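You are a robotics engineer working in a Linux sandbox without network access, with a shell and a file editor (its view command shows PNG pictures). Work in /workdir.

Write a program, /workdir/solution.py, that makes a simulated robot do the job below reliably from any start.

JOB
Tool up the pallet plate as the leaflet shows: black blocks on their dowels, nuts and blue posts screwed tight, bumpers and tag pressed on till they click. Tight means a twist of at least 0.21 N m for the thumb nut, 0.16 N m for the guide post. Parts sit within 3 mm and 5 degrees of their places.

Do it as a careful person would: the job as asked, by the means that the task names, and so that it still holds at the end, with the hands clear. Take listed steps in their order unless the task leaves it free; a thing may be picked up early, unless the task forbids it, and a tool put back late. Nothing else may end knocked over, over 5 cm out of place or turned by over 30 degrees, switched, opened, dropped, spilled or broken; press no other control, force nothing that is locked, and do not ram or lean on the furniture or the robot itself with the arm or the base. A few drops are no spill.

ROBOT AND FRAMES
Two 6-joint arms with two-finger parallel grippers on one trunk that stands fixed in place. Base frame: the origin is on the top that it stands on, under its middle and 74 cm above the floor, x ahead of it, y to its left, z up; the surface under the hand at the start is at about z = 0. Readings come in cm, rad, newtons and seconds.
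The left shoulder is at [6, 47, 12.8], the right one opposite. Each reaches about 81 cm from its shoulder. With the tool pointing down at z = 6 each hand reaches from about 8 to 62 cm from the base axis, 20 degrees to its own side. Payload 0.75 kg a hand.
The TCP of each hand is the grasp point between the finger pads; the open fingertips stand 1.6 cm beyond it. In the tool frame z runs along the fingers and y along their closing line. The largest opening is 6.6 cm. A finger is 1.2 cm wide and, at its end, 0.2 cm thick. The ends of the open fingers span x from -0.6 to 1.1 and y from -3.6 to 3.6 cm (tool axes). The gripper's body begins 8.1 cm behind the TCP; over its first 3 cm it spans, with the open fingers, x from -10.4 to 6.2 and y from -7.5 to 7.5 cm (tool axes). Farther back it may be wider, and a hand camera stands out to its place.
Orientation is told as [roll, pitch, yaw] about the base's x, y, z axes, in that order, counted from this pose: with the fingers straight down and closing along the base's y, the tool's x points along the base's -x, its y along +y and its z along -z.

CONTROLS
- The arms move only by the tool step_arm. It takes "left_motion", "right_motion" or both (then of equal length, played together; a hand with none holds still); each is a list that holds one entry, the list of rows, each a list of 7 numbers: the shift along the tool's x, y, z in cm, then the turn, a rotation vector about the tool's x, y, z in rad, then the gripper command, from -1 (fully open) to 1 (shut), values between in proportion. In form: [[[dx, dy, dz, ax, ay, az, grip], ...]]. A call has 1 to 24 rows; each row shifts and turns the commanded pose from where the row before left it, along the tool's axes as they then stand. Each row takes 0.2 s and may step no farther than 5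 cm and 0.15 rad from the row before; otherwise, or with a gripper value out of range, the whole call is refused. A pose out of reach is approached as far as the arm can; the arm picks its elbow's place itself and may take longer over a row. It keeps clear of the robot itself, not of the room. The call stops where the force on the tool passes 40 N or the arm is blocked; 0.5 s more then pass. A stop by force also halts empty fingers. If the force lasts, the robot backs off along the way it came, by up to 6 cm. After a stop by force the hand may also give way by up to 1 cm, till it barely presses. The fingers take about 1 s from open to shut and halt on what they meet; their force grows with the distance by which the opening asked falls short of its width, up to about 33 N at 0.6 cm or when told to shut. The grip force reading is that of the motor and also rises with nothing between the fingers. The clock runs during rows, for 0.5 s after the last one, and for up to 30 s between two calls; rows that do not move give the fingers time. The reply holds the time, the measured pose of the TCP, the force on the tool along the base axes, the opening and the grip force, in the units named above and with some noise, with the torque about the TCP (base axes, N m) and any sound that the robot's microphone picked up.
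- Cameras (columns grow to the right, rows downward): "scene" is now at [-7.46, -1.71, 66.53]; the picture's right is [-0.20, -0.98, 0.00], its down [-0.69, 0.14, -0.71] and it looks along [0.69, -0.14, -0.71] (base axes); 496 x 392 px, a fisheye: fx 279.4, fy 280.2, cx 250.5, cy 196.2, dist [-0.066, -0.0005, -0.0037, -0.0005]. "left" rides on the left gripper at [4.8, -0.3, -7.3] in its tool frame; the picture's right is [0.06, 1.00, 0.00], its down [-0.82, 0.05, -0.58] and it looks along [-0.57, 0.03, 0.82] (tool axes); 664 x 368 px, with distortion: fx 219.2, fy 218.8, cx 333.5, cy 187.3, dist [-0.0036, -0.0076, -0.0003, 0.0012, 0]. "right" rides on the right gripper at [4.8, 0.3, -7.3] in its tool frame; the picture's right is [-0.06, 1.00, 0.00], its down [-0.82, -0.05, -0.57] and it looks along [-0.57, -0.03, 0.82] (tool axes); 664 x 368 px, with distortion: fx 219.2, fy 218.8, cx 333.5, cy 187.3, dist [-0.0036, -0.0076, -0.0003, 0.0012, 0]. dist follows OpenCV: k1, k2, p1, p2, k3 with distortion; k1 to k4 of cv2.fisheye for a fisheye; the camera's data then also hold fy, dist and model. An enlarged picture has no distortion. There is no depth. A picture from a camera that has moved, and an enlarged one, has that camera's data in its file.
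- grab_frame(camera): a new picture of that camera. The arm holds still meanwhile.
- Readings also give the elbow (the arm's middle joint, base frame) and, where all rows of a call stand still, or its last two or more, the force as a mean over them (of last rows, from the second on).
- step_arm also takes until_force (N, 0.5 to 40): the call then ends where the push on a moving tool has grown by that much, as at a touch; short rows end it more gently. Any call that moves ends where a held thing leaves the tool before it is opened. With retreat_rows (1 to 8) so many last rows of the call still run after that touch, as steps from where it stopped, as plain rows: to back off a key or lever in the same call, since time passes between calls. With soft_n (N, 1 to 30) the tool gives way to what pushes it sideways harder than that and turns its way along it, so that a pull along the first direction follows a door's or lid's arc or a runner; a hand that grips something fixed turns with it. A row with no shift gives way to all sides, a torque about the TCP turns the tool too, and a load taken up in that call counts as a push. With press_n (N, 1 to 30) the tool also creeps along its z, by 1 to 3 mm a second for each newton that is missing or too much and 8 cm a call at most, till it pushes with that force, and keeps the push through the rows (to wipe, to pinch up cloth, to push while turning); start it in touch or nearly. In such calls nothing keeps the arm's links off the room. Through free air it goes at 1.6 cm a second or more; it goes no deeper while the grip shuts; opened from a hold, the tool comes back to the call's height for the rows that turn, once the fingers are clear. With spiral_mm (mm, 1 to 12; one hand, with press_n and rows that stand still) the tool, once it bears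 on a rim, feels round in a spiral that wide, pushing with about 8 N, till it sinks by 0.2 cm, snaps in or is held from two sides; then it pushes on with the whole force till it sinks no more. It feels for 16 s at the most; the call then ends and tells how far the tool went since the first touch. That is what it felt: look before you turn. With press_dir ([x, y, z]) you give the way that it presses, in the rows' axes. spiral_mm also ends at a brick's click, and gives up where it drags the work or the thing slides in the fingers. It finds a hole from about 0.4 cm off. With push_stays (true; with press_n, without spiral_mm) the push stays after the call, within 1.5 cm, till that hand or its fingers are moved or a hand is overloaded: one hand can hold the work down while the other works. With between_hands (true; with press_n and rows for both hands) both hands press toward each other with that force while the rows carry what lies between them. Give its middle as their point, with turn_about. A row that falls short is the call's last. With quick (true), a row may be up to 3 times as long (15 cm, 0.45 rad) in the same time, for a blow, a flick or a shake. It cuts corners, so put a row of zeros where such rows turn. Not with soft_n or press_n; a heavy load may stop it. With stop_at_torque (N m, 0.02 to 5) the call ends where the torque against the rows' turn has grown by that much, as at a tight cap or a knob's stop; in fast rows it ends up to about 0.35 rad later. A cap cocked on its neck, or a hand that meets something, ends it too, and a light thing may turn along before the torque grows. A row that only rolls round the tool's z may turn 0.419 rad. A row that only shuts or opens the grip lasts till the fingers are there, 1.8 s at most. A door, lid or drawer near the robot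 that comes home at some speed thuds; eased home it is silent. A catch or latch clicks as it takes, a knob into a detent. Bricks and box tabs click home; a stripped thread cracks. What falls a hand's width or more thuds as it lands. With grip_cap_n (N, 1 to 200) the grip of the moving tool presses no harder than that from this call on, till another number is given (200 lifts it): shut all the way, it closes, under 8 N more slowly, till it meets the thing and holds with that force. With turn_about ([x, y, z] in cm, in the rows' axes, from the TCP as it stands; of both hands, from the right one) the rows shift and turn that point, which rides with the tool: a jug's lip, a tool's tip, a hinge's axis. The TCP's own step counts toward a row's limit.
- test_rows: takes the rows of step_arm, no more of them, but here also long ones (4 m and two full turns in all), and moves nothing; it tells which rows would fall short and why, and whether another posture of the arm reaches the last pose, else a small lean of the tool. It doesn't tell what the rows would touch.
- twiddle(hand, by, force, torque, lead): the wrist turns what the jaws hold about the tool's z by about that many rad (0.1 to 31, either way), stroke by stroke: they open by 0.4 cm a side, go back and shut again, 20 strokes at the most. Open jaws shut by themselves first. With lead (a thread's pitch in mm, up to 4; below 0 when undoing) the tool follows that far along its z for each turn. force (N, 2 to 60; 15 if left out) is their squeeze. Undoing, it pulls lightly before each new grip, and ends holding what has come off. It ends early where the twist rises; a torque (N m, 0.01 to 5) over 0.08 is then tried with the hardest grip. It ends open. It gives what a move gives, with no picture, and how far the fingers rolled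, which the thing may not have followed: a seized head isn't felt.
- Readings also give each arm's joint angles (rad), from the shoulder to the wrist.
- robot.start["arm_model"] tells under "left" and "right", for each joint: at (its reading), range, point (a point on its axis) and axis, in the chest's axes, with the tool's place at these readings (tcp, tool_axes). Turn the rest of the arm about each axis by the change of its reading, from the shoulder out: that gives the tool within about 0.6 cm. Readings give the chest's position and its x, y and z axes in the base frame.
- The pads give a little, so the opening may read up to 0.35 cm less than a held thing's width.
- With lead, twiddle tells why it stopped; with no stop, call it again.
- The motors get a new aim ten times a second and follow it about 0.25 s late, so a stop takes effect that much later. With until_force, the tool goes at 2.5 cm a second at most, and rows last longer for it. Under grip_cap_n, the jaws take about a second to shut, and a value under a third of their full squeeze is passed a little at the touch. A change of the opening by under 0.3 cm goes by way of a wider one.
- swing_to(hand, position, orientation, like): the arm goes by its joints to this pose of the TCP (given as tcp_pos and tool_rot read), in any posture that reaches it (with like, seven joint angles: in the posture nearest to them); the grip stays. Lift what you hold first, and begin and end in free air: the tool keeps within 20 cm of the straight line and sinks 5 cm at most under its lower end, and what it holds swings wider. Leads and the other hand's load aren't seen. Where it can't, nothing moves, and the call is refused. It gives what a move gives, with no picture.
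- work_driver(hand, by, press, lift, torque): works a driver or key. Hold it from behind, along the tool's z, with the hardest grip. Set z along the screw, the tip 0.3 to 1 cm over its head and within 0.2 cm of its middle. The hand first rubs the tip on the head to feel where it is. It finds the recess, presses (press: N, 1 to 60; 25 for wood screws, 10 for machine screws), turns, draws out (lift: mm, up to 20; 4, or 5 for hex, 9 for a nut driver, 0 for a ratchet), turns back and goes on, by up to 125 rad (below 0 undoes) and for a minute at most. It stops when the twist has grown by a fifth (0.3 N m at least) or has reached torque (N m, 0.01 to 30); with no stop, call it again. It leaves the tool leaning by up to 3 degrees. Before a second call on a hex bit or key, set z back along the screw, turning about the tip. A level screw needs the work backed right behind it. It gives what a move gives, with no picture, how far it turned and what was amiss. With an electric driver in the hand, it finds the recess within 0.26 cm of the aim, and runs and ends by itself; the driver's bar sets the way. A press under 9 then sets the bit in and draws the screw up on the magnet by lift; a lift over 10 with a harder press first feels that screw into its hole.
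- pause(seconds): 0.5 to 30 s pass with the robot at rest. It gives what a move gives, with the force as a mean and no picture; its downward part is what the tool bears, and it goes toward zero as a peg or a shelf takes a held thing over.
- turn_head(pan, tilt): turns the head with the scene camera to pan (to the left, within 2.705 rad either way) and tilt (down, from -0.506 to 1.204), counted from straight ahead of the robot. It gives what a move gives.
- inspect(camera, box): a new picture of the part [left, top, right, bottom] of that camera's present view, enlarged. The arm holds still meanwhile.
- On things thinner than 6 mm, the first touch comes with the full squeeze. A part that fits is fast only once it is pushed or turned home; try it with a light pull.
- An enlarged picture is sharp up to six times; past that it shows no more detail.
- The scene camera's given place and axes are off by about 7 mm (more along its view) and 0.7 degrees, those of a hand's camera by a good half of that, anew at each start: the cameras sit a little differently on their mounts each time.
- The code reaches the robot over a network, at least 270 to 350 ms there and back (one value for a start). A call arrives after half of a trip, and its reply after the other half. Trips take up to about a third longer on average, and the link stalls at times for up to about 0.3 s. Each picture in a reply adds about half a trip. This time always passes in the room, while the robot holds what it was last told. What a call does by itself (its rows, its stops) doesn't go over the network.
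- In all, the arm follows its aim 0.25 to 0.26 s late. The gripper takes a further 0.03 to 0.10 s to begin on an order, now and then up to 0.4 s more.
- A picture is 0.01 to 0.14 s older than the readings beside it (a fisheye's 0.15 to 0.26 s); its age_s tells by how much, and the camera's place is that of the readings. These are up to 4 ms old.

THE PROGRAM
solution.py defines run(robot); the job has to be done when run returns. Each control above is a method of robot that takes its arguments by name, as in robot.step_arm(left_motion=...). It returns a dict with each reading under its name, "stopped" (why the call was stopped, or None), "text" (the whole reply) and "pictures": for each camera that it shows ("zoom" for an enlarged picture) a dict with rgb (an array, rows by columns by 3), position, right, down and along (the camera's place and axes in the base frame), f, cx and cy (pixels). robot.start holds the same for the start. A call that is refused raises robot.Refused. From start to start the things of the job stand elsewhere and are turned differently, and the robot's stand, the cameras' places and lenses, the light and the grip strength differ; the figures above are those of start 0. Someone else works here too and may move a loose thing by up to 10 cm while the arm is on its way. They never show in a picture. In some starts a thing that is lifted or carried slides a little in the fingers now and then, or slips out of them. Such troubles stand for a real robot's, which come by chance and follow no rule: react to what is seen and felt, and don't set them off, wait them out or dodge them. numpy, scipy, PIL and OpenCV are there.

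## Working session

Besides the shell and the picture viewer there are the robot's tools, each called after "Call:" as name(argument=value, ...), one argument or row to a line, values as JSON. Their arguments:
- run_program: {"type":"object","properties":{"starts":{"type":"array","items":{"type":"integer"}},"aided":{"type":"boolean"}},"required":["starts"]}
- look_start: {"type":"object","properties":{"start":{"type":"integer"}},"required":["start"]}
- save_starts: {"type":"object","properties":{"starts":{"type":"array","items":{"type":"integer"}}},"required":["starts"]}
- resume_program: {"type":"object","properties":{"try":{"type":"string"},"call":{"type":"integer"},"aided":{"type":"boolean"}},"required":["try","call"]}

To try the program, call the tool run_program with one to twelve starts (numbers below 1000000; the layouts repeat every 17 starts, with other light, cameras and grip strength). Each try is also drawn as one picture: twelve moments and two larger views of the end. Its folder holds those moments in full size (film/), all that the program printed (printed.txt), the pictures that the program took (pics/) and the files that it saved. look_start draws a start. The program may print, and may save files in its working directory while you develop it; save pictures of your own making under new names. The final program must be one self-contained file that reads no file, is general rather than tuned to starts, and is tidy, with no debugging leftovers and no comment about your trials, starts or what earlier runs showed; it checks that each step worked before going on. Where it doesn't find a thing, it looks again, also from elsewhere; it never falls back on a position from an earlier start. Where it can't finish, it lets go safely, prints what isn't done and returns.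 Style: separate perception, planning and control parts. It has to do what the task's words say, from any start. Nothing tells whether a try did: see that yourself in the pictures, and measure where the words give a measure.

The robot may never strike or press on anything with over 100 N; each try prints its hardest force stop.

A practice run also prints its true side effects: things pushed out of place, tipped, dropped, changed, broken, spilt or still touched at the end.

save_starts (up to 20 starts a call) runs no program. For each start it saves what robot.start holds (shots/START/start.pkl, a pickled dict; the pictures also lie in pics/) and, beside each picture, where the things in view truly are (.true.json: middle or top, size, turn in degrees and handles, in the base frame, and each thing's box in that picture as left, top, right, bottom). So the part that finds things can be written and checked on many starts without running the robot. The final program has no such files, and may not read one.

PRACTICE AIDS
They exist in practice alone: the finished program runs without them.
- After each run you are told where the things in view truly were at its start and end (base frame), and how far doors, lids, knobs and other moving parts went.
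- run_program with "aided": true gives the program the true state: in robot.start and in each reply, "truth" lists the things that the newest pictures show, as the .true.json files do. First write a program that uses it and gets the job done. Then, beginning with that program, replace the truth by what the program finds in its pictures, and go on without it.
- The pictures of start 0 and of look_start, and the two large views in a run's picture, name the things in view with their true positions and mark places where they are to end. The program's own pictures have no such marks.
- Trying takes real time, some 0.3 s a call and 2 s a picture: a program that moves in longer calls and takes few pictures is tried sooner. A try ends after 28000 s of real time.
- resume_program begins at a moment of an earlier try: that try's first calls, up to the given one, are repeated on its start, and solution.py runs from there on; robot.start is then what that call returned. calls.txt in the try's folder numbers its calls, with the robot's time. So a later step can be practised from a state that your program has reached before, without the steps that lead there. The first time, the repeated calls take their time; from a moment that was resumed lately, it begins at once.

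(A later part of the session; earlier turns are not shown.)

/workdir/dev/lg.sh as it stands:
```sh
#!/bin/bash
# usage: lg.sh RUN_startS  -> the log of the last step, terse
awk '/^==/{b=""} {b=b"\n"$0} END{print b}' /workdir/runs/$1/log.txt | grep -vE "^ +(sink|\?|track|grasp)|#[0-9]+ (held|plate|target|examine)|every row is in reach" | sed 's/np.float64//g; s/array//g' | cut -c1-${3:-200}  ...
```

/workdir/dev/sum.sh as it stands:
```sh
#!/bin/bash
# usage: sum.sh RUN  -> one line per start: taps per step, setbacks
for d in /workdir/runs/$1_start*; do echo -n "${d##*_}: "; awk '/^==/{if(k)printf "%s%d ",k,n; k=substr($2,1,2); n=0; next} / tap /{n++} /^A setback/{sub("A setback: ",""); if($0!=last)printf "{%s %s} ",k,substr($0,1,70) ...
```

Call:
run_program(
  starts=[3,6,7,10,13,14,15,29,2],
  aided=true,
)

```text
start 3: the program ran to its end; ended at 1752 s after 953 calls; force stops 0; side effects: none; picture: runs/030_start3/film.png
truly, at the start (base frame, cm): long nest bar middle [22.5, 34.7, 1.1], turned -38.0 degrees; low stop block middle [37.1, -45.0, 1.8], turned -91.0 degrees; short nest bar middle [23.3, 55.1, 1.1], turned 77.0 degrees; locating pin middle [32.3, 33.6, 2.2], turned 93.0 degrees; low stop block middle [30.8, -22.8, 1.8], turned 54.0 degrees; tall rest block middle [14.5, -15.0, 4.8], turned 63.0 degrees; thumb nut middle [50.4, 26.7, 0.8], turned -136.0 degrees; thumb nut middle [7.4, 28.4, 0.8], turned 105.0 degrees; guide post middle [37.5, -20.4, 7.7], turned -90.0 degrees; guide post middle [37.5, -27.6, 7.7], turned -90.0 degrees; corner bumper middle [10.7, 2.9, 1.0], turned -133.0 degrees; corner bumper middle [10.8, -30.4, 1.0], turned -123.0 degrees; corner bumper middle [25.1, -25.7, 1.0], turned 132.0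 degrees; corner bumper middle [18.9, -42.2, 1.0], turned -147.0 degrees; data tag middle [52.9, 40.2, 0.6], turned 159.0 degrees; leaflet middle [58.6, -0.9, 13.3], turned -85.0 degrees
truly, at the end (base frame, cm): long nest bar middle [29.5, 17.2, 2.3], turned -90.0 degrees; low stop block middle [37.1, -5.5, 3.0], turned -90.0 degrees; short nest bar middle [29.5, 9.8, 2.3], turned -90.0 degrees; locating pin middle [24.0, 17.2, 4.0], turned 47.0 degrees; low stop block middle [21.9, -5.5, 3.0], turned -90.0 degrees; tall rest block middle [29.5, -7.5, 6.0], turned 0.0 degrees; thumb nut middle [29.5, 9.8, 4.1], turned 80.0 degrees; thumb nut middle [29.5, 17.2, 4.1], turned 79.0 degrees; guide post middle [26.2, 1.5, 8.1], turned 0.0 degrees; guide post middle [32.8, 1.5, 8.1], turned -119.0 degrees; corner bumper middle [37.9, 22.4, 2.2], turned 151.0 degrees; corner bumper middle [37.9, -12.4, 2.2], turned -123.0 degrees; corner bumper middle [21.1, 22.4, 2.2], turned -153.0 degrees; corner bumper middle [21.1, -12.4, 2.2], turned 137.0 degrees; data tag middle [21.6, 5.3, 1.8], turned 24.0 degrees; stock box middle [66.0, 52.6, 9.0], turned -87.0 degrees

start 6: the program ran to its end; ended at 2071 s after 1085 calls; force stops 0; side effects: none; picture: runs/030_start6/film.png
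truly, at the start (base frame, cm): long nest bar middle [22.8, 50.3, 1.1], turned 32.0 degrees; locating pin middle [20.7, 38.2, 2.2], turned 83.0 degrees; low stop block middle [27.5, -21.0, 1.8], turned -9.0 degrees; short nest bar middle [11.9, 29.7, 1.1], turned -156.0 degrees; locating pin middle [44.6, 47.0, 2.2], turned 83.0 degrees; low stop block middle [20.0, -18.5, 1.8], turned -105.0 degrees; tall rest block middle [47.4, -25.2, 4.8], turned 109.0 degrees; thumb nut middle [60.7, 30.3, 0.8], turned -142.0 degrees; thumb nut middle [39.0, 54.2, 0.8], turned -15.0 degrees; guide post middle [37.5, -20.4, 7.7], turned -90.0 degrees; guide post middle [37.5, -27.6, 7.7], turned -90.0 degrees; corner bumper middle [28.0, -29.1, 1.0], turned 176.0 degrees; corner bumper middle [41.7, -34.7, 1.0], turned 171.0 degrees; corner bumper middle [43.6, -10.2, 1.0], turned -112.0 degrees; corner bumper middle [21.5, -25.9, 1.0], turned 148.0 degrees; data tag middle [33.1, 30.8, 0.6], turned 119.0 degrees
truly, at the end (base frame, cm): long nest bar middle [29.5, 17.1, 2.3], turned -89.0 degrees; locating pin middle [33.9, 9.8, 4.0], turned 113.0 degrees; low stop block middle [37.1, -5.5, 3.0], turned -90.0 degrees; short nest bar middle [29.5, 9.8, 2.3], turned -90.0 degrees; locating pin middle [24.0, 17.1, 4.0], turned 9.0 degrees; low stop block middle [21.9, -5.5, 3.0], turned -90.0 degrees; tall rest block middle [29.5, -7.5, 6.0], turned 0.0 degrees; thumb nut middle [29.5, 9.8, 4.1], turned 141.0 degrees; thumb nut middle [29.5, 17.2, 4.1], turned -142.0 degrees; guide post middle [26.2, 1.5, 8.1], turned 15.0 degrees; guide post middle [32.8, 1.5, 8.1], turned -111.0 degrees; corner bumper middle [21.1, 22.4, 2.2], turned 78.0 degrees; corner bumper middle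 [21.1, -12.4, 2.2], turned 169.0 degrees; corner bumper middle [37.9, -12.4, 2.2], turned -102.0 degrees; corner bumper middle [37.9, 22.4, 2.2], turned 58.0 degrees; data tag middle [21.6, 5.3, 1.8], turned -61.0 degrees

start 7: the program ran to its end; ended at 2851 s after 1601 calls; force stops 0; side effects: none; picture: runs/030_start7/film.png
truly, at the start (base frame, cm): long nest bar middle [36.4, 18.6, 1.1], turned -104.0 degrees; low stop block middle [33.7, -45.2, 1.8], turned -172.0 degrees; short nest bar middle [27.6, 31.9, 1.1], turned 170.0 degrees; locating pin middle [7.3, 14.8, 2.2], turned -61.0 degrees; low stop block middle [51.3, -30.8, 1.8], turned -149.0 degrees; tall rest block middle [4.5, -31.3, 4.8], turned -153.0 degrees; thumb nut middle [18.0, 21.9, 0.8], turned 48.0 degrees; thumb nut middle [39.3, 36.4, 0.8], turned 104.0 degrees; guide post middle [37.5, -30.4, 7.7], turned -90.0 degrees; guide post middle [37.5, -37.6, 7.7], turned -90.0 degrees; corner bumper middle [45.3, -43.1, 1.0], turned 161.0 degrees; corner bumper middle [30.9, -57.4, 1.0], turned 86.0 degrees; corner bumper middle [20.3, -35.7, 1.0], turned -43.0 degrees; corner bumper middle [50.9, -23.4, 1.0], turned -74.0 degrees; data tag middle [16.1, 37.9, 0.6], turned 95.0 degrees; leaflet middle [57.0, 1.2, 13.3], turned -94.0 degrees
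truly, at the end (base frame, cm): long nest bar middle [29.5, 7.2, 2.3], turned -90.0 degrees; low stop block middle [21.9, -15.5, 3.0], turned 90.0 degrees; short nest bar middle [29.5, -0.2, 2.3], turned -90.0 degrees; low stop block middle [37.1, -15.5, 3.0], turned -90.0 degrees; tall rest block middle [29.5, -17.5, 6.0], turned -180.0 degrees; thumb nut middle [29.5, 7.2, 4.1], turned 12.0 degrees; thumb nut middle [29.5, -0.2, 4.1], turned 49.0 degrees; guide post middle [26.2, -8.5, 8.1], turned -126.0 degrees; guide post middle [32.8, -8.5, 8.1], turned -102.0 degrees; corner bumper middle [37.9, -22.4, 2.2], turned -138.0 degrees; corner bumper middle [37.9, 12.4, 2.2], turned 114.0 degrees; corner bumper middle [21.1, 12.4, 2.2], turned -166.0 degrees; corner bumper middle [21.1, -22.4, 2.2], turned -89.0 degrees; data tag middle [21.6, -4.7, 1.8], turned -39.0 degrees; stock box middle [66.0, 42.6, 9.0], turned -87.0 degrees; stock box middle [66.0, 43.0, 3.0], turned -92.0 degrees

start 10: the program ran to its end; ended at 2819 s after 1424 calls; force stops 0; side effects: none; picture: runs/030_start10/film.png
truly, at the start (base frame, cm): long nest bar middle [27.7, 27.2, 1.1], turned -34.0 degrees; low stop block middle [6.2, -21.0, 1.8], turned 58.0 degrees; short nest bar middle [25.1, 42.1, 1.1], turned 89.0 degrees; low stop block middle [29.5, -36.0, 1.8], turned 48.0 degrees; tall rest block middle [43.1, -27.0, 4.8], turned -98.0 degrees; thumb nut middle [8.3, 2.0, 0.8], turned 156.0 degrees; thumb nut middle [44.1, 10.3, 0.8], turned 78.0 degrees; guide post middle [37.5, -30.4, 7.7], turned -90.0 degrees; guide post middle [37.5, -37.6, 7.7], turned -90.0 degrees; corner bumper middle [28.8, -27.6, 1.0], turned 9.0 degrees; corner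 bumper middle [22.3, -28.1, 1.0], turned -96.0 degrees; corner bumper middle [23.1, -54.3, 1.0], turned 63.0 degrees; corner bumper middle [22.8, -49.0, 1.0], turned 42.0 degrees; data tag middle [12.2, 27.2, 0.6], turned -24.0 degrees; leaflet middle [58.0, -6.0, 13.3], turned -91.0 degrees
truly, at the end (base frame, cm): long nest bar middle [29.5, 7.2, 2.3], turned -90.0 degrees; low stop block middle [37.1, -15.5, 3.0], turned 90.0 degrees; short nest bar middle [29.5, -0.2, 2.3], turned -90.0 degrees; low stop block middle [21.9, -15.5, 3.0], turned 90.0 degrees; tall rest block middle [29.5, -17.5, 6.0], turned 0.0 degrees; thumb nut middle [29.5, -0.2, 4.1], turned 135.0 degrees; thumb nut middle [29.5, 7.2, 4.1], turned 128.0 degrees; guide post middle [32.8, -8.5, 8.1], turned 159.0 degrees; guide post middle [26.2, -8.5, 8.1], turned -128.0 degrees; corner bumper middle [21.1, -22.4, 2.2], turned 55.0 degrees; corner bumper middle [37.9, 12.4, 2.2], turned -39.0 degrees; corner bumper middle [21.1, 12.4, 2.2], turned 111.0 degrees; corner bumper middle [37.9, -22.4, 2.2], turned 117.0 degrees; data tag middle [21.6, -4.7, 1.8], turned -133.0 degrees; stock box middle [66.0, 42.6, 9.0], turned -87.0 degrees; stock box middle [66.0, 43.0, 3.0], turned -92.0 degrees

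start 13: the program ran to its end; ended at 1764 s after 936 calls; force stops 0; side effects: none; picture: runs/030_start13/film.png
truly, at the start (base frame, cm): long nest bar middle [23.4, 30.4, 1.1], turned -81.0 degrees; low stop block middle [6.2, 9.9, 1.8], turned 172.0 degrees; short nest bar middle [53.0, 40.2, 1.1], turned 17.0 degrees; locating pin middle [21.5, 46.9, 2.2], turned 155.0 degrees; low stop block middle [20.3, -28.1, 1.8], turned 114.0 degrees; tall rest block middle [38.5, -37.0, 4.8], turned -106.0 degrees; thumb nut middle [41.1, 46.2, 0.8], turned -27.0 degrees; thumb nut middle [41.0, 27.2, 0.8], turned 2.0 degrees; guide post middle [37.5, -20.4, 7.7], turned -90.0 degrees; guide post middle [37.5, -27.6, 7.7], turned -90.0 degrees; corner bumper middle [4.3, -26.3, 1.0], turned -169.0 degrees; corner bumper middle [26.0, -26.0, 1.0], turned 108.0 degrees; corner bumper middle [13.0, -32.4, 1.0], turned 32.0 degrees; corner bumper middle [25.1, -20.3, 1.0], turned 13.0 degrees; data tag middle [22.6, 37.7, 0.6], turned 80.0 degrees; leaflet middle [57.5, -0.3, 13.3], turned -87.0 degrees
truly, at the end (base frame, cm): long nest bar middle [29.5, 17.2, 2.3], turned -90.0 degrees; low stop block middle [21.9, -5.5, 3.0], turned -90.0 degrees; short nest bar middle [29.5, 9.8, 2.3], turned -90.0 degrees; locating pin middle [24.0, 17.2, 4.0], turned -177.0 degrees; low stop block middle [37.1, -5.5, 3.0], turned 90.0 degrees; tall rest block middle [29.5, -7.5, 6.0], turned 0.0 degrees; thumb nut middle [29.5, 17.2, 4.1], turned -140.0 degrees; thumb nut middle [29.5, 9.8, 4.1], turned 41.0 degrees; guide post middle [32.8, 1.5, 8.1], turned -73.0 degrees; guide post middle [26.2, 1.5, 8.1], turned 2.0 degrees; corner bumper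 middle [21.1, 22.4, 2.2], turned 33.0 degrees; corner bumper middle [21.1, -12.4, 2.2], turned 93.0 degrees; corner bumper middle [37.9, -12.4, 2.2], turned 28.0 degrees; corner bumper middle [37.9, 22.4, 2.2], turned 178.0 degrees; data tag middle [21.6, 5.3, 1.8], turned -55.0 degrees; stock box middle [66.0, 52.6, 9.0], turned -87.0 degrees

start 14: the program ran to its end; ended at 2720 s after 1418 calls; force stops 0; side effects: none; picture: runs/030_start14/film.png
truly, at the start (base frame, cm): long nest bar middle [16.3, 22.5, 1.1], turned -161.0 degrees; locating pin middle [29.0, 20.4, 2.2], turned 150.0 degrees; low stop block middle [33.6, -44.4, 1.8], turned 127.0 degrees; short nest bar middle [9.5, 2.7, 1.1], turned 10.0 degrees; locating pin middle [32.4, 21.8, 2.2], turned -82.0 degrees; low stop block middle [45.1, -46.4, 1.8], turned -22.0 degrees; tall rest block middle [10.2, -14.4, 4.8], turned 105.0 degrees; thumb nut middle [19.0, 40.2, 0.8], turned 52.0 degrees; thumb nut middle [32.7, 40.4, 0.8], turned -98.0 degrees; guide post middle [37.5, -30.4, 7.7], turned -90.0 degrees; guide post middle [37.5, -37.6, 7.7], turned -90.0 degrees; corner bumper middle [53.2, -31.1, 1.0], turned -151.0 degrees; corner bumper middle [4.7, -21.9, 1.0], turned 93.0 degrees; corner bumper middle [20.0, -31.1, 1.0], turned -34.0 degrees; corner bumper middle [20.2, -47.6, 1.0], turned -161.0 degrees; data tag middle [30.6, 29.1, 0.6], turned -99.0 degrees
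truly, at the end (base frame, cm): long nest bar middle [29.5, 7.3, 2.3], turned -90.0 degrees; locating pin middle [33.8, -0.2, 4.0], turned -168.0 degrees; low stop block middle [21.9, -15.5, 3.0], turned -90.0 degrees; short nest bar middle [29.5, -0.2, 2.3], turned -90.0 degrees; locating pin middle [24.0, 7.3, 4.0], turned -172.0 degrees; low stop block middle [37.1, -15.5, 3.0], turned 91.0 degrees; tall rest block middle [29.5, -17.5, 6.0], turned 0.0 degrees; thumb nut middle [29.5, -0.2, 4.1], turned 33.0 degrees; thumb nut middle [29.5, 7.2, 4.1], turned -180.0 degrees; guide post middle [26.2, -8.5, 8.1], turned -159.0 degrees; guide post middle [32.8, -8.5, 8.1], turned 174.0 degrees; corner bumper middle [21.1, 12.4, 2.2], turned 88.0 degrees; corner bumper middle [37.9, -22.4, 2.2], turned -102.0 degrees; corner bumper middle [37.9, 12.4, 2.2], turned -114.0 degrees; corner bumper middle [21.1, -22.4, 2.2], turned 155.0 degrees; data tag middle [21.6, -4.7, 1.8], turned 111.0 degrees

start 15: the program ran to its end; ended at 1533 s after 856 calls; force stops 0; side effects: none; picture: runs/030_start15/film.png
truly, at the start (base frame, cm): long nest bar middle [24.5, 46.7, 1.1], turned -21.0 degrees; locating pin middle [41.6, 40.9, 2.2], turned 89.0 degrees; low stop block middle [7.8, -13.7, 1.8], turned 43.0 degrees; short nest bar middle [12.4, 26.7, 1.1], turned 161.0 degrees; locating pin middle [31.6, 26.4, 2.2], turned 18.0 degrees; low stop block middle [59.4, -26.4, 1.8], turned 135.0 degrees; tall rest block middle [13.0, 0.5, 4.8], turned 102.0 degrees; thumb nut middle [23.2, 24.1, 0.8], turned 166.0 degrees; thumb nut middle [48.6, 38.2, 0.8], turned -91.0 degrees; guide post middle [37.5, -25.4, 7.7], turned -90.0 degrees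; guide post middle [37.5, -32.6, 7.7], turned -90.0 degrees; corner bumper middle [24.2, -36.9, 1.0], turned -142.0 degrees; corner bumper middle [52.7, -22.6, 1.0], turned 29.0 degrees; corner bumper middle [9.4, -23.2, 1.0], turned -151.0 degrees; corner bumper middle [19.4, -45.3, 1.0], turned 72.0 degrees; data tag middle [26.5, 35.1, 0.6], turned -31.0 degrees
truly, at the end (base frame, cm): long nest bar middle [29.5, 12.1, 2.3], turned -89.0 degrees; locating pin middle [24.0, 12.1, 4.0], turned 29.0 degrees; low stop block middle [37.1, -10.5, 3.0], turned -90.0 degrees; short nest bar middle [29.5, 4.8, 2.3], turned -90.0 degrees; locating pin middle [33.9, 4.8, 4.0], turned 61.0 degrees; low stop block middle [21.9, -10.5, 3.0], turned -90.0 degrees; tall rest block middle [29.5, -12.5, 6.0], turned 0.0 degrees; thumb nut middle [29.5, 4.8, 4.1], turned 176.0 degrees; thumb nut middle [29.5, 12.2, 4.1], turned 157.0 degrees; guide post middle [26.2, -3.5, 8.1], turned -104.0 degrees; guide post middle [32.8, -3.5, 8.1], turned -111.0 degrees; corner bumper middle [21.1, 17.4, 2.2], turned 48.0 degrees; corner bumper middle [37.9, -17.4, 2.2], turned 163.0 degrees; corner bumper middle [37.9, 17.4, 2.2], turned 68.0 degrees; corner bumper middle [21.1, -17.4, 2.2], turned -18.0 degrees; data tag middle [21.6, 0.3, 1.8], turned 179.0 degrees

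start 29: the program ran to its end; ended at 2101 s after 963 calls; force stops 0; side effects: none; picture: runs/030_start29/film.png
truly, at the start (base frame, cm): long nest bar middle [54.4, 27.2, 1.1], turned -170.0 degrees; locating pin middle [43.2, 6.0, 2.2], turned 58.0 degrees; low stop block middle [22.3, -28.7, 1.8], turned -129.0 degrees; short nest bar middle [24.5, 34.5, 1.1], turned 8.0 degrees; locating pin middle [26.6, 20.2, 2.2], turned -38.0 degrees; low stop block middle [52.9, -41.6, 1.8], turned 163.0 degrees; tall rest block middle [6.7, -8.9, 4.8], turned 157.0 degrees; thumb nut middle [31.6, 19.1, 0.8], turned -162.0 degrees; thumb nut middle [36.9, 43.8, 0.8], turned -174.0 degrees; guide post middle [37.5, -30.4, 7.7], turned -90.0 degrees; guide post middle [37.5, -37.6, 7.7], turned -90.0 degrees; corner bumper middle [17.8, -43.4, 1.0], turned 87.0 degrees; corner bumper middle [20.3, -39.0, 1.0], turned 81.0 degrees; corner bumper middle [26.1, -43.1, 1.0], turned 177.0 degrees; corner bumper middle [43.4, -25.0, 1.0], turned -178.0 degrees; data tag middle [2.6, 10.8, 0.6], turned 66.0 degrees
truly, at the end (base frame, cm): long nest bar middle [54.4, 27.2, 1.1], turned -170.0 degrees; locating pin middle [43.2, 6.0, 2.2], turned 58.0 degrees; low stop block middle [22.3, -28.7, 1.8], turned -129.0 degrees; short nest bar middle [24.5, 34.5, 1.1], turned 8.0 degrees; locating pin middle [26.6, 20.2, 2.2], turned -38.0 degrees; low stop block middle [52.9, -41.6, 1.8], turned 163.0 degrees; tall rest block middle [6.7, -8.9, 4.8], turned 157.0 degrees; thumb nut middle [31.6, 19.1, 0.8], turned -162.0 degrees; thumb nut middle [36.9, 43.8, 0.8], turned -174.0 degrees; guide post middle [37.5, -30.4, 7.7], turned -90.0 degrees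; guide post middle [37.5, -37.6, 7.7], turned -90.0 degrees; corner bumper middle [17.8, -43.4, 1.0], turned 87.0 degrees; corner bumper middle [20.3, -39.0, 1.0], turned 81.0 degrees; corner bumper middle [26.1, -43.1, 1.0], turned 177.0 degrees; corner bumper middle [43.4, -25.0, 1.0], turned -178.0 degrees; stock box middle [66.0, 42.6, 9.0], turned -87.0 degrees

start 2: the program ran to its end; ended at 1747 s after 897 calls; force stops 0; side effects: none; picture: runs/030_start2/film.png
truly, at the start (base frame, cm): long nest bar middle [21.4, 35.7, 1.1], turned -124.0 degrees; locating pin middle [36.8, 40.8, 2.2], turned 89.0 degrees; low stop block middle [39.0, -44.0, 1.8], turned -88.0 degrees; short nest bar middle [48.0, 41.5, 1.1], turned 81.0 degrees; locating pin middle [2.2, 17.7, 2.2], turned 54.0 degrees; low stop block middle [13.7, -33.7, 1.8], turned 161.0 degrees; tall rest block middle [12.8, -23.6, 4.8], turned -17.0 degrees; thumb nut middle [36.4, 49.2, 0.8], turned 60.0 degrees; thumb nut middle [40.0, 17.9, 0.8], turned -180.0 degrees; guide post middle [32.5, -20.4, 7.7], turned -90.0 degrees; guide post middle [32.5, -27.6, 7.7], turned -90.0 degrees; corner bumper middle [22.4, -22.3, 1.0], turned 114.0 degrees; corner bumper middle [39.7, -28.3, 1.0], turned 175.0 degrees; corner bumper middle [28.5, -46.4, 1.0], turned -63.0 degrees; corner bumper middle [39.1, -2.1, 1.0], turned -74.0 degrees; data tag middle [23.5, 46.3, 0.6], turned 19.0 degrees
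truly, at the end (base frame, cm): long nest bar middle [24.5, 17.2, 2.3], turned -90.0 degrees; locating pin middle [28.9, 9.9, 4.0], turned 58.0 degrees; low stop block middle [32.1, -5.5, 3.0], turned -91.0 degrees; short nest bar middle [24.5, 9.9, 2.3], turned -89.0 degrees; low stop block middle [16.9, -5.5, 3.0], turned -90.0 degrees; tall rest block middle [24.5, -7.5, 6.0], turned -180.0 degrees; thumb nut middle [24.5, 17.2, 4.1], turned -52.0 degrees; thumb nut middle [24.5, 9.8, 4.1], turned -77.0 degrees; guide post middle [21.2, 1.5, 8.1], turned 22.0 degrees; guide post middle [27.8, 1.5, 8.1], turned -117.0 degrees; corner bumper middle [16.1, -12.4, 2.2], turned -125.0 degrees; corner bumper middle [32.9, -12.4, 2.2], turned -154.0 degrees; corner bumper middle [16.1, 22.4, 2.2], turned 162.0 degrees; corner bumper middle [32.9, 22.4, 2.2], turned -106.0 degrees; data tag middle [16.6, 5.3, 1.8], turned -161.0 degrees; stock box middle [61.0, 52.6, 9.0], turned -87.0 degrees
```

```bash
cd /workdir; dev/sum.sh 030; for s in 3 6 7 10 13 14 15 2; do echo "--- $s"; grep -h "STAGED\|A setback\|Traceback\|^   seek\|sought" runs/030_start$s/log.txt | cut -c1-150; done
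```

```text
start10: ta1 bu1 bu2 bu1 bu1 lo1 sh1 nu1 nu1 {pi the fingers have not closed on it.} {pi it has slipped in the fingers.} pi1 pi1 {.} {lo it is not seen in its place.} {lo the arm was stopped in row 3 (right hand): the held thing left the too} lo2 lo1 ta1 {po it has slipped in the fingers.} {.} {po it is not where it was seen.} <['post']> <['post']> po1 po1 | UNDONE [] t 2818.8 cpu 545
start13: ta1 bu1 bu1 bu1 bu1 lo1 sh1 nu1 nu1 pi1 pi1 lo1 lo1 {ta it has slipped in the fingers.} ta1 {.} {.} po1 po1 | UNDONE [] t 1763.9 cpu 300
start14: ta1 bu1 bu1 bu1 bu1 lo1 sh1 nu1 nu1 pi1 pi3 lo1 lo1 {ta it has slipped in the fingers.} ta1 {po a pose is out of reach.} {po it is not where it was seen.} <['post']> <['post']> {po it has slipped in the fingers.} po5 po1 | UNDONE [] t 2720.1 cpu 470
start15: ta1 bu2 bu1 bu2 bu1 lo1 sh1 nu1 nu1 pi1 pi1 lo1 lo1 ta1 po13 po1 | UNDONE [] t 1533.0 cpu 209
start2: ta1 bu1 bu1 bu1 bu1 lo1 sh1 nu1 nu1 {pi the fingers have not closed on it.} <['pin']> pi1 pi1 lo1 lo1 {ta it has slipped in the fingers.} ta1 {.} po1 po1 | UNDONE [] t 1746.7 cpu 326
start29: {ta it is not where it was seen.} <['tag']> <['tag']> <['tag']> {ta it is not to be found.} {.} {.} {.} {.} {.} {.} {.} {.} ta0 | UNDONE ['tag', 'bumper', 'bumper', 'bumper', 'bumper', 'long bar', 'short bar', 'nut', 'nut', 'pin', 'pin', 'low block', 'low block', 'tall block', 'post', 'post'] t 2101.0 cpu 430
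start3: ta1 bu1 bu1 bu1 bu1 lo1 sh1 nu1 nu1 {pi the fingers have not closed on it.} {pi it has slipped in the fingers.} pi1 pi1 {.} lo1 lo1 {.} ta1 po1 {.} po3 | UNDONE [] t 1751.8 cpu 257
start6: <['nut']> ta1 bu1 {bu it is not where it was seen.} <['bumper']> bu1 bu1 bu1 lo5 sh1 nu1 nu1 pi1 pi1 lo1 lo1 {ta it has slipped in the fingers.} ta1 {.} po1 po1 | UNDONE [] t 2071.1 cpu 346
start7: <['bumper',> ta1 bu3 bu1 bu1 bu1 lo3 sh1 nu1 nu1 pi2 pi2 {lo it has slipped in the fingers.} lo1 lo1 {.} {ta it does not go onto its seat.} ta21 {po it has slipped in the fingers.} {.} po1 {po it is not where it was seen.} <['post']> <['post']> po1 | UNDONE [] t 2850.5 cpu 482
--- 3
   seek [] [] 87.9
   sought [] 87.9
STAGED long bar 0.65 1
STAGED pin 1.33 0
A setback: the fingers have not closed on it.
A setback: it has slipped in the fingers.
STAGED low block 1.37 0
A setback: it has slipped in the fingers.
STAGED tall block 2.0 1
A setback: it has slipped in the fingers.
STAGED post 0.68 1
STAGED post 2.25 0
A setback: it has slipped in the fingers.
--- 6
   seek ['nut'] [] 90.8
   sought [] 477.3
A setback: it is not where it was seen.
   seek ['bumper'] [] 713.3
   sought [] 724.0
STAGED long bar 0.44 0
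STAGED pin 0.52 0
STAGED low block 0.6 0
STAGED tall block 2.94 0
A setback: it has slipped in the fingers.
STAGED post 4.05 0
A setback: it has slipped in the fingers.
STAGED post 0.63 1
--- 7
   seek ['bumper', 'tall block'] [] 86.6
   sought [] 325.4
STAGED long bar 0.61 0
STAGED pin 0.6 1
STAGED low block 1.34 0
A setback: it has slipped in the fingers.
STAGED tall block 2.81 0
A setback: it has slipped in the fingers.
A setback: it does not go onto its seat.
STAGED post 4.34 0
A setback: it has slipped in the fingers.
STAGED post 2.78 0
A setback: it has slipped in the fingers.
A setback: it is not where it was seen.
   seek ['post'] [] 2124.7
   sought ['post'] 2660.3
   seek ['post'] [] 2686.1
   sought [] 2707.8
--- 10
   seek [] [] 88.2
   sought [] 88.2
STAGED long bar 0.48 1
STAGED pin 1.34 0
A setback: the fingers have not closed on it.
A setback: it has slipped in the fingers.
STAGED low block 1.44 1
A setback: it has slipped in the fingers.
A setback: it is not seen in its place.
A setback: the arm was stopped in row 3 (right hand): the held thing left the tool; the commanded pose is now the measured one.
STAGED tall block 1.24 0
STAGED post 2.95 0
A setback: it has slipped in the fingers.
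STAGED post 3.65 1
A setback: it has slipped in the fingers.
A setback: it is not where it was seen.
   seek ['post'] [] 1792.6
   sought ['post'] 2340.7
   seek ['post'] [] 2370.7
   sought [] 2384.6
--- 13
   seek [] [] 85.6
   sought [] 85.6
STAGED long bar 0.65 0
STAGED pin 0.98 0
STAGED low block 0.8 0
STAGED tall block 1.92 0
A setback: it has slipped in the fingers.
STAGED post 1.15 1
A setback: it has slipped in the fingers.
STAGED post 2.56 1
A setback: it has slipped in the fingers.
--- 14
   seek [] [] 88.0
   sought [] 88.0
STAGED long bar 0.42 1
STAGED pin 0.64 0
STAGED low block 0.98 1
STAGED tall block 1.63 0
A setback: it has slipped in the fingers.
STAGED post 4.42 1
A setback: a pose is out of reach.
A setback: it is not where it was seen.
   seek ['post'] [] 1395.0
   sought ['post'] 1965.6
   seek ['post'] [] 2044.0
   sought [] 2097.3
STAGED post 4.3 0
A setback: it has slipped in the fingers.
--- 15
   seek [] [] 88.1
   sought [] 88.1
STAGED long bar 0.62 1
STAGED pin 0.6 0
STAGED low block 0.65 0
STAGED tall block 1.13 1
STAGED post 3.08 1
STAGED post 1.05 1
--- 2
   seek [] [] 86.7
   sought [] 86.7
STAGED long bar 0.41 0
STAGED pin 0.89 0
A setback: the fingers have not closed on it.
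   seek ['pin'] [] 929.8
   sought [] 948.6
STAGED low block 0.74 0
STAGED tall block 1.51 1
A setback: it has slipped in the fingers.
STAGED post 2.02 0
A setback: it has slipped in the fingers.
STAGED post 1.15 1
```

```bash
cd /workdir; dev/lg.sh 030_start29 60 200
```

```text
== tag [20.731 -4.533  1.2  ] t 84.2
   fetch tag [((0, 0), ([ 1.7, 11.2,  0. ]))] 1.24 1.24
  #9 measure tag score 0.74 n 138 moved [ 0.2 -0.5  3.1] [0. 0. 0.]
   plan left tag [ 1.9 10.9  0.3] 1.24 1.45 [ 0.03  0.03  1.9  -0.53 -0.22 -2.31] barred 0
  #10 measure tag score 0.01 n 161 moved [ 8.   4.2 -0.3] [-0. -0. -0.]
A setback: it is not where it was seen.
   seek ['tag'] [] 116.2
   sought ['tag'] 742.9
   examined pin [((0, 1), (-1.6), 23, (0.1)), ((0, 1), (1.6), -49, (0.09)), ((0, 1), (-1.3), -50, (0.09)), ((0, 1), (-1.8), -62, (0.07)), ((0, 1), (-1.5), -70, (0.11)), ((0, 1), (-1.8), -75, (0.08)), 
   examined nut [((0, 1), (-0.0), -15, (0.01)), ((0, 1), (-0.0), -15, (0.02)), ((0, 1), (-1.9), -17, (0.01)), ((0, 1), (3.1), -45, (0.0)), ((0, 1), (1.2), -49, (0.0)), ((0, 0), (2.6), -53, (0.02)), ((
   seek ['tag'] [] 797.2
   sought ['tag'] 1421.8
   seek ['tag'] [] 1421.8
   sought ['tag'] 2033.0
   examined pin [((0, 1), (-1.6), 6, (0.04)), ((0, 1), (-1.6), -14, (0.08)), ((0, 1), (-1.6), -43, (0.07)), ((0, 1), (-1.3), -45, (0.11)), ((0, 1), (1.5), -59, (0.1)), ((0, 1), (-1.5), -61, (0.1)), ((
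   examined nut [((0, 1), (-0.0), 6, (0.02)), ((0, 1), (-3.1), -40, (0.0)), ((0, 1), (-3.1), -42, (0.0)), ((0, 1), (-3.1), -43, (0.01)), ((0, 1), (0.0), -60, (0.05)), ((0, 1), (-1.5), -101, (0.02)), (
A setback: it is not to be found.
A setback: it is not to be found.
A setback: it is not to be found.
A setback: it is not to be found.
A setback: it is not to be found.
A setback: it is not to be found.
A setback: it is not to be found.
A setback: it is not to be found.
A setback: it is not to be found.
UNDONE ['tag', 'bumper', 'bumper', 'bumper', 'bumper', 'long bar', 'short bar', 'nut', 'nut', 'pin', 'pin', 'low block', 'low block', 'tall block', 'post', 'post'] t 2101.0 cpu 430
```

```bash
cd /workdir; cat dev/t17.py; python3 dev/t17.py 030_start29 "data tag" | head -20; ls runs/030_start29 runs/030_start29/film | head -60; cat dev/src/20_shapes.py | sed -n 60,122p
```

```text
import sys; sys.path.insert(0,'dev')
from util import *
import pickle
run,name=sys.argv[1:3]; f=open(f'runs/{run}/calls.pkl','rb'); last=None; n=-1
while True:
    try: c=pickle.load(f); n+=1
    except Exception: break
    t=c[2].get('truth') or []
    t=t['things'] if isinstance(t,dict) else t
    for th in t:
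        if name in th['name']:
            key=str(th.get('centre'))
            if key!=last or len(sys.argv)>3: print(n,c[0],c[1].get('camera'),c[2].get('t'),{k:v for k,v in th.items() if k not in('name','handles')})
            last=key
0 start None 0.0 {'centre': [2.6, 10.8, 0.6], 'size': [3.0, 3.0, 1.2], 'yaw': 66.0, 'tilt': 0, 'foot_top_z': [0.0, 1.2]}
60 step_arm None 116.2 {'centre': [1.7, 1.7, 0.6], 'size': [3.0, 3.0, 1.2], 'yaw': 70.0, 'tilt': 0, 'foot_top_z': [0.0, 1.2]}
runs/030_start29:
calls.pkl
calls.txt
film
film.png
fit009.jpg
fit010.jpg
fit133.jpg
fit134.jpg
fit135.jpg
fit136.jpg
fit137.jpg
fit138.jpg
fit385.jpg
fit386.jpg
fit387.jpg
fit388.jpg
fit389.jpg
fit390.jpg
log.txt
pics
printed.txt
solution.py
views.pkl
world.pkl

runs/030_start29/film:
00_0s.png
01_50s.png
02_123s.png
03_197s.png
04_310s.png
05_494s.png
06_759s.png
07_949s.png
08_1172s.png
09_1446s.png
10_1788s.png
11_2101s.png
    "nut": Shape([Solid([(1.26, 0.52), (1.38, 0.66), (1.38, 1.34), (1.26, 1.5)], creases=[0, 3]),
                  Solid([(0.84, 0), (0.9, 0.07), (0.9, 0.52)], creases=[0])],
                 [mark(0, 0, 1.5, 0.49)], [mark(0, 0, 0, 0.49)]),
    "pin": Shape([Solid([(0.28, 0), (0.4, 0.13), (0.4, 1.57)]),
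                  Solid([(0.75, 1.57), (0.75, 2.56), (0.67, 2.64)], creases=[2]),
                  Solid([(0.4, 2.64), (0.4, 3.88), (0.18, 4.4)], creases=[2])]),
    "low block": Shape([box(4.8, 2.4, 3.6, 0.3)], two_holes(1.31, 3.6, 0.33), two_holes(1.31, 0, 0.33)),
    "tall block": Shape([Solid([(0.4, 0), (0.4, 8.68), (0.2, 9.35), (-0.2, 9.6)], (3.2, 1.4))],
                        two_holes(1.91, 9.6, 0.66), two_holes(1.91, 0, 0.33)),
    "post": capped(1.5, 13.7, 0.2, 0.2),
    "post holder": Shape([box(4.4, 12, HOLDER_TOP, 0.2)]),
    "pin holder": Shape([box(3.6, 9, 2.4, 0.2)]),
    "plate": Shape([box(20, 38, PLATE_TOP, 0.3)] + [
        Solid(piece.profile + (0, PLATE_TOP), at=piece.at) for piece in PLATE.solids]),
    "leaflet": Shape([Solid([(0.05, -0.3), (0.05, 0)], (14.8, 20.95))],
                     [mark(x, y, 0, 0.02, core) for x, y, core in LEAFLET_PANELS]),
    "leaflet stand": Shape([box(19.6, 42, 0.7, 0.1, at=(9.6, 0))]),
    "snag": capped(1.5, 2.0, 0.1, 0.1),
    "stock": Shape([box(9, 13.5, 12, 0.2)]),
    "back wall": Shape([box(2, 60, 50, 0.1, at=(0, y)) for y in (-30, 30)]),
    "fence": Shape([box(90, 2, 50, 0.1)]),
    "arm foot": Shape([Solid([(10.6, 0), (10.6, 0.8)]), Solid([(7.3, 0), (7.3, 8)]), Solid([(5.5, 0), (5.5, 17)]),
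                       box(12, 10, 8, 1, at=(-12, 0))]),
    "trunk": Shape([Solid([(5.4, 0), (5.4, 5)]), box(7.8, 7.8, 12, 1)]
                   + [Solid([(3.3, z), (3.3, z + 8)], at=(3 - 0.36 * z, 0)) for z in (12, 20, 28, 36)]),
}

# The bench's corners, and what is fixed on and around it, counted from the bolted plate.
BENCH = np.array([(-36, -60), (44, 60)])
FURNITURE = {"plate": (0, 0), "post holder": (7.95, -29), "pin holder": (9.45, 31), "stock": (36.4, 47.6),
             "back wall": (44, 0), "fence": (0, 67)}


OPEN = 6.6


class Fingers:
    """The two fingers at an opening, in the tool's frame."""

    FRONT, REAR, BACK = (0.87, 0.02, 1.6), (-0.12, 0.02, 1.6), (0.87, 0.2, 1.6)
    BACK_UP, REAR_UP = (1.415, 1.25, -1.0), (-0.825, 0.15, -1.0)
    WEDGE = [FRONT, REAR, BACK, (-0.13, 0.19, 1.6), (2.1, 2.4, -3.5), (-2.4, 0.4, -5.8), (-2.4, 2.6, -5.8),
             (2.0, 0.3, -5.8), (2.1, 2.6, -5.8)]
    KNUCKLE = [(x, y, z) for x, z in ((2.1, -3.6), (2.85, -4.6), (2.6, -5.8), (2.2, -7.1), (-2.2, -6.0))
               for y in (0.5, 2.7)]

    def __init__(self, opening):
        self.opening = opening

    def sides(self, points):
        return [(np.array(points) + (0, self.opening / 2, 0)) * (1, side, 1) for side in (1, -1)]

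    def outline(self, eye, focal, pixels):
        """The edges of the tips that stand out against the background for the hand's camera."""
        points, tangents = [], []
        for line in ((self.FRONT, self.REAR), (self.BACK, self.BACK_UP), (self.REAR, self.REAR_UP)):
            for start, end in self.sides(line):
                points.append(start + np.linspace(0.08, 0.92, 25)[:, None] * (end - start))
                tangents.append(np.tile(unit(end - start), (25, 1)))
        return np.vstack(points), np.vstack(tangents), np.zeros(150, int)

    def pieces(self):
        return self.sides(self.WEDGE) + self.sides(self.KNUCKLE)
```

View /workdir/runs/030_start29/film.png

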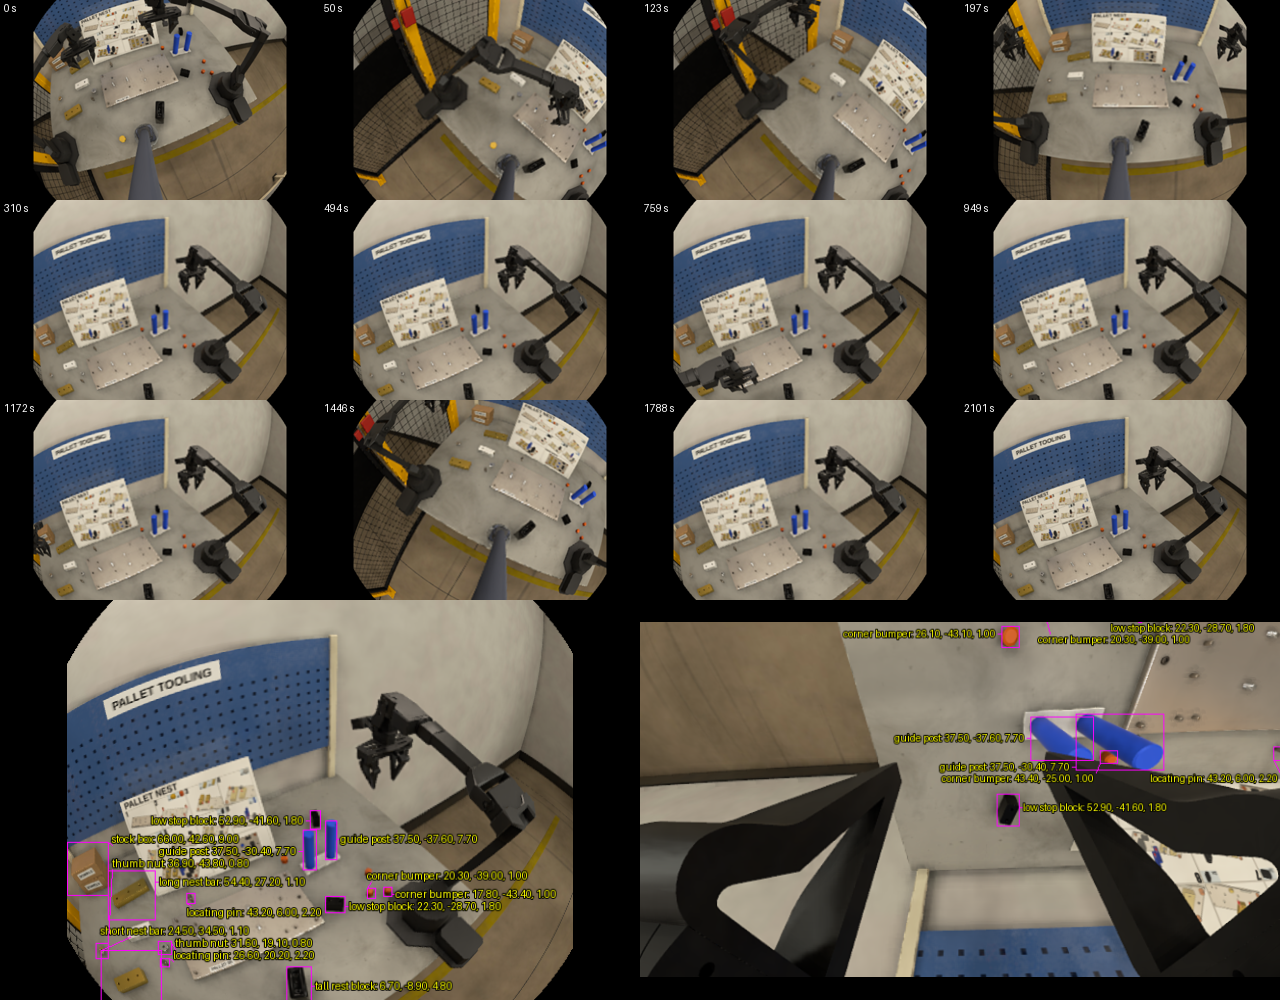

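```bash
cd /workdir; echo "--15"; awk '/^== post/{c++} c==1' runs/030_start15/log.txt | grep -v "sink\|stroke\|#.*plate\|#.*target" | cut -c1-150 | head -50; echo "--7"; awk '/^== tall/{c=1} /^== post/{c=0} c==1' runs/030_start7/log.txt | grep -v "sink\|stroke" | cut -c1-150 | head -48
```

```text
--15
== post [31.95  -4.065  1.2  ] t 1181.5
   fetch post [((0, 0), array([ 36.2, -25.4,   0.8])), ((0, 0), array([ 36.6, -32.7,   0.8]))] 2.09 2.09
     track post 0.77 [ 0.2 -0.4]
     track post 0.75 [-0.3 -0.4]
  #142 measure post score 0.73 n 177 moved [ 0.   0.3 -1.9] [0.1 0.1 0. ]
   [672 test_rows t=None]  every row is in reach
   plan right post [ 36.3 -33.1   0.6] 2.09 2.09 [0.03 0.04 8.6  0.   0.   1.05] barred 0
STAGED post 3.08 1
  #143 measure post score 0.77 n 175 moved [-0.7 -0.5 -0.4] [ 0.1  0.1 -0. ]
  #144 held post score 0.76 n 116 moved [-0.6  0.2  1.6] [ 0. -0.  0.]
     grasp [-0.03   0.061 11.414] [ 0.2 -0.1] 2.86
  #145 held post score 0.30 n 41 moved [-22.3 -12.7   6.9] [-10.1  18.   -0.1]
     grasp [2.55  0.028 7.654] [-20.   -0.2] 2.83
  #148 held post score 0.53 n 115 moved [-5.7 -2.3 -7.7] [-1.1  3.2  0. ]
     grasp [3.401 0.11  8.14 ] [-23.1  -0.8] 2.83
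   tap 0 aim [0. 0.] 0.0 touch [6.7 2.1] at [ 1.1 -0.1 25.8]
  #149 held post score 0.42 n 94 moved [-5.6 -3.2 -1.3] [-1.8  3.6 -0.1]
     grasp [4.046 0.121 7.991] [-26.7  -1.1] 2.82
   tap 1 aim [0. 0.] 0.0 touch [0.7 0.1] at [-3.3 -1.9 24.1]
  #150 held post score 0.53 n 126 moved [-1.1 -0.2 -5.7] [-0.3  0.9 -0. ]
     grasp [4.406 0.166 8.447] [-27.5  -1.3] 2.82
   tap 2 aim [-0.2  0. ] 0.0 touch [0.5 0. ] at [ 0.9  0.7 18.4]
  #151 held post score 0.52 n 67 moved [-3.9 -2.9  0.9] [-1.4  1.9 -0.1]
     grasp [4.785 0.11  8.142] [-29.5  -1. ] 2.82
   tap 3 aim [-0.5  0. ] 0.0 touch [-2.3 -2.5] at [-4.1 -2.5 19.3]
  #152 held post score 0.49 n 128 moved [-1.1 -0.7 -6.5] [-0.9  1.4 -0. ]
     grasp [5.228 0.119 8.637] [-31.   -0.9] 2.82
  #155 held post score 0.50 n 64 moved [-5.3 -3.1  1. ] [-2.   3.3 -0.1]
     grasp [5.685 0.119 8.223] [-34.2  -0.9] 2.82
   tap 4 aim [-0.5  0. ] 0.0 touch [0.6 0.4] at [-3.4 -1.6 13.6]
  #156 held post score 0.64 n 51 moved [-12.6  -9.    5. ] [-7.   9.9 -0.1]
     grasp [ 6.628 -0.021  6.905] [-43.1   0.1] 2.82
   tap 5 aim [-0.5 -0.2] 0.0 touch [-1.5 -1. ] at [-13.   -9.2  18.6]
  #157 held post score 0.66 n 83 moved [-16.5  -8.7  -2.2] [-6.6 12.  -0.2]
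     grasp [8.018 0.088 5.639] [-50.8  -0.4] 2.83
   tap 6 aim [-0.5  0. ] 0.0 touch [-1.8 -1.5] at [-16.4  -8.6  14.7]
  #158 held post score 0.80 n 75 moved [-13.1  -6.7  -8.4] [-4.3  8.2  0. ]
     grasp [9.424 0.143 4.694] [-54.4  -0.7] 2.82
   tap 7 aim [-0.5  0. ] 0.0 touch [-0.3  1. ] at [-11.8  -5.2  18.3]
  #159 held post score 0.84 n 74 moved [-0.3  0.4 -3.7] [0.3 0.1 0. ]
     grasp [9.78  0.197 4.802] [-54.4  -1. ] 2.82
  #162 held post score 0.83 n 73 moved [-1.4 -0.6 -3.6] [-0.4  0.8 -0. ]
     grasp [10.164  0.227  4.77 ] [-54.7  -1.1] 2.82
   tap 8 aim [-0.5 -0.2] 0.0 touch [-1.5 -2.8] at [-1.4 -0.1 16.5]
  #163 held post score 0.85 n 73 moved [ 0.4  0.2 -0.4] [ 0.3 -0.4  0. ]
     grasp [10.185  0.23   4.823] [-54.5  -1.1] 2.82
   tap 9 aim [-0.5 -0.2] 0.0 touch [-1.1 -1.1] at [ 0.7  0.4 15.6]
  #164 held post score 0.84 n 73 moved [0.5 0.3 0.1] [ 0.1 -0.2  0. ]
     grasp [10.156  0.234  4.874] [-54.4  -1.1] 2.82
   tap 10 aim [-0.5 -0.2] 0.0 touch [ 0.6 -0. ] at [ 1.   0.3 16. ]
--7
== tall block [ 28.249 -17.233   1.2  ] t 1467.8
   fetch tall block [((0, 0), array([  3. , -30.7,   0. ]))] -0.12 -0.01
     track tall block 0.82 [-0.  0.]
  #210 measure tall block score 0.78 n 290 moved [-0.1  0.3  1.4] [0.2 0.  0.1]
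   [858 test_rows t=None]  right hand would fall short: row 12, 13 (row 12: the arm would meet the robot's body; short by 0.4 cm and 0.0 rad; no clear
   [859 test_rows t=None]  every row is in reach
   plan right tall block [  2.9 -30.7   0.1] -0.12 -0.08 [0.24 0.   7.24 0.   0.3  0.  ] barred 1
STAGED tall block 2.81 0
  #211 measure tall block score 0.60 n 256 moved [ 0.5 -1.8 -0.4] [-0.1  0.1  0.1]
  #212 held tall block score 0.27 n 268 moved [  1.7  -0.3 -19.6] [ 1.4 -3.  -0.5]
     grasp [-1.954  0.021  6.914] [17.   0.1] 3.56
A setback: it has slipped in the fingers.
  #213 examine tall block score 0.65 n 328 moved [ 0. -0.  0.] [ 0.3 -0.2 -0. ]
  #214 examine tall block score 0.68 n 302 moved [-0. -0. -0.] [ 0.1 -0.1 -0. ]
  #215 examine tall block score 0.67 n 302 moved [-0.  0. -0.] [ 0.1  0.3 -0. ]
   examined tall block [((0, 0), np.float64(0.5), 343, np.float64(0.51)), ((0, 0), np.float64(-2.7), 343, np.float64(0.51)), ((0, 0), np.float64(0.5),
   fetch tall block [((0, 0), array([  3. , -30.5,   0.1]))] -0.02 0.08
     track tall block 0.8 [ 0.1 -0.1]
  #217 measure tall block score 0.78 n 290 moved [-0.  -0.   0.1] [ 0.2 -0.   0.1]
   [893 test_rows t=None]  every row is in reach
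   plan right tall block [  3.  -30.6   0.1] -0.02 -0.07 [0.24 0.   7.24 0.   0.3  0.  ] barred 1
  #218 measure tall block score 0.54 n 260 moved [ 1.5 -0.7  0.1] [ 0.1 -0.3  0.1]
  #219 held tall block score 0.48 n 197 moved [-2.  -1.4  1.5] [-0.7  0.7  0.1]
     grasp [-1.574 -0.042  6.947] [15.9  0.5] 3.56
  #220 held tall block score 0.44 n 232 moved [ 0.6 -0.1 -0.3] [-0.1 -0.6  0.1]
     grasp [-1.642 -0.055  6.959] [16.5  0.7] 3.56
  #221 plate score 0.68 n 230 moved [-0.  -0.1 -1.1] [0.  0.1 0.1]
  #222 target score 0.69 n 128 moved [ 0.  0. -0.] [0. 0. 0.]
  #223 held tall block score 0.43 n 231 moved [-0.5 -0.2 -0.1] [-0.1  0.4 -0.1]
     grasp [-1.601 -0.076  6.984] [16.1  0.8] 3.56
   tap 0 aim [0. 0.] 0.0 touch [ 0.4 -0.3] at [ 0.  -0.5 12.4]
  #224 held tall block score 0.46 n 243 moved [-1.4 -0.2 -0.2] [-0.1  1.1  0. ]
     grasp [-1.469 -0.095  7.039] [15.1  0.9] 3.56
   tap 1 aim [-0.2  0.2] 0.0 touch [-0.7  0.1] at [-1.8  0.2 12.1]
  #225 held tall block score 0.47 n 249 moved [-1.8 -0.2 -0. ] [-0.2  1.4  0.2]
     grasp [-1.3   -0.119  7.088] [13.7  1.1] 3.58
   tap 2 aim [0.2 0.8] 0.0 touch [ 0.2 -0.1] at [-0.5  0.3 12.1]
  #226 held tall block score 0.55 n 234 moved [-0.9  0.1  0.1] [-0.   0.9  0.1]
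     grasp [-1.209 -0.109  7.098] [12.8  1.1] 3.56
   tap 3 aim [0.2 1. ] 0.018 touch [0.5 0.5] at [ 0.6  1.  12.3]
  #227 held tall block score 0.52 n 236 moved [ 1.4 -0.2  0.3] [-0.2 -0.9 -0. ]
     grasp [-1.341 -0.131  7.033] [13.7  1.3] 3.56
  #228 plate score 0.74 n 233 moved [0.2 0.2 0.2] [ 0.1 -0.1  0.1]
  #229 target score 0.67 n 72 moved [ 0.   0.  -0.1] [ 0. -0. -0.]
  #230 held tall block score 0.53 n 242 moved [-1.4  0.1 -0.3] [0.  1.  0.1]
     grasp [-1.21  -0.121  7.099] [12.7  1.3] 3.56
   tap 4 aim [-0.5 -1. ] 0.018 touch [-0.2 -0.5] at [-1.6 -0.4 10.7]
  #231 held tall block score 0.59 n 239 moved [-1.1  0.  -0.1] [0.  1.1 0.1]
```

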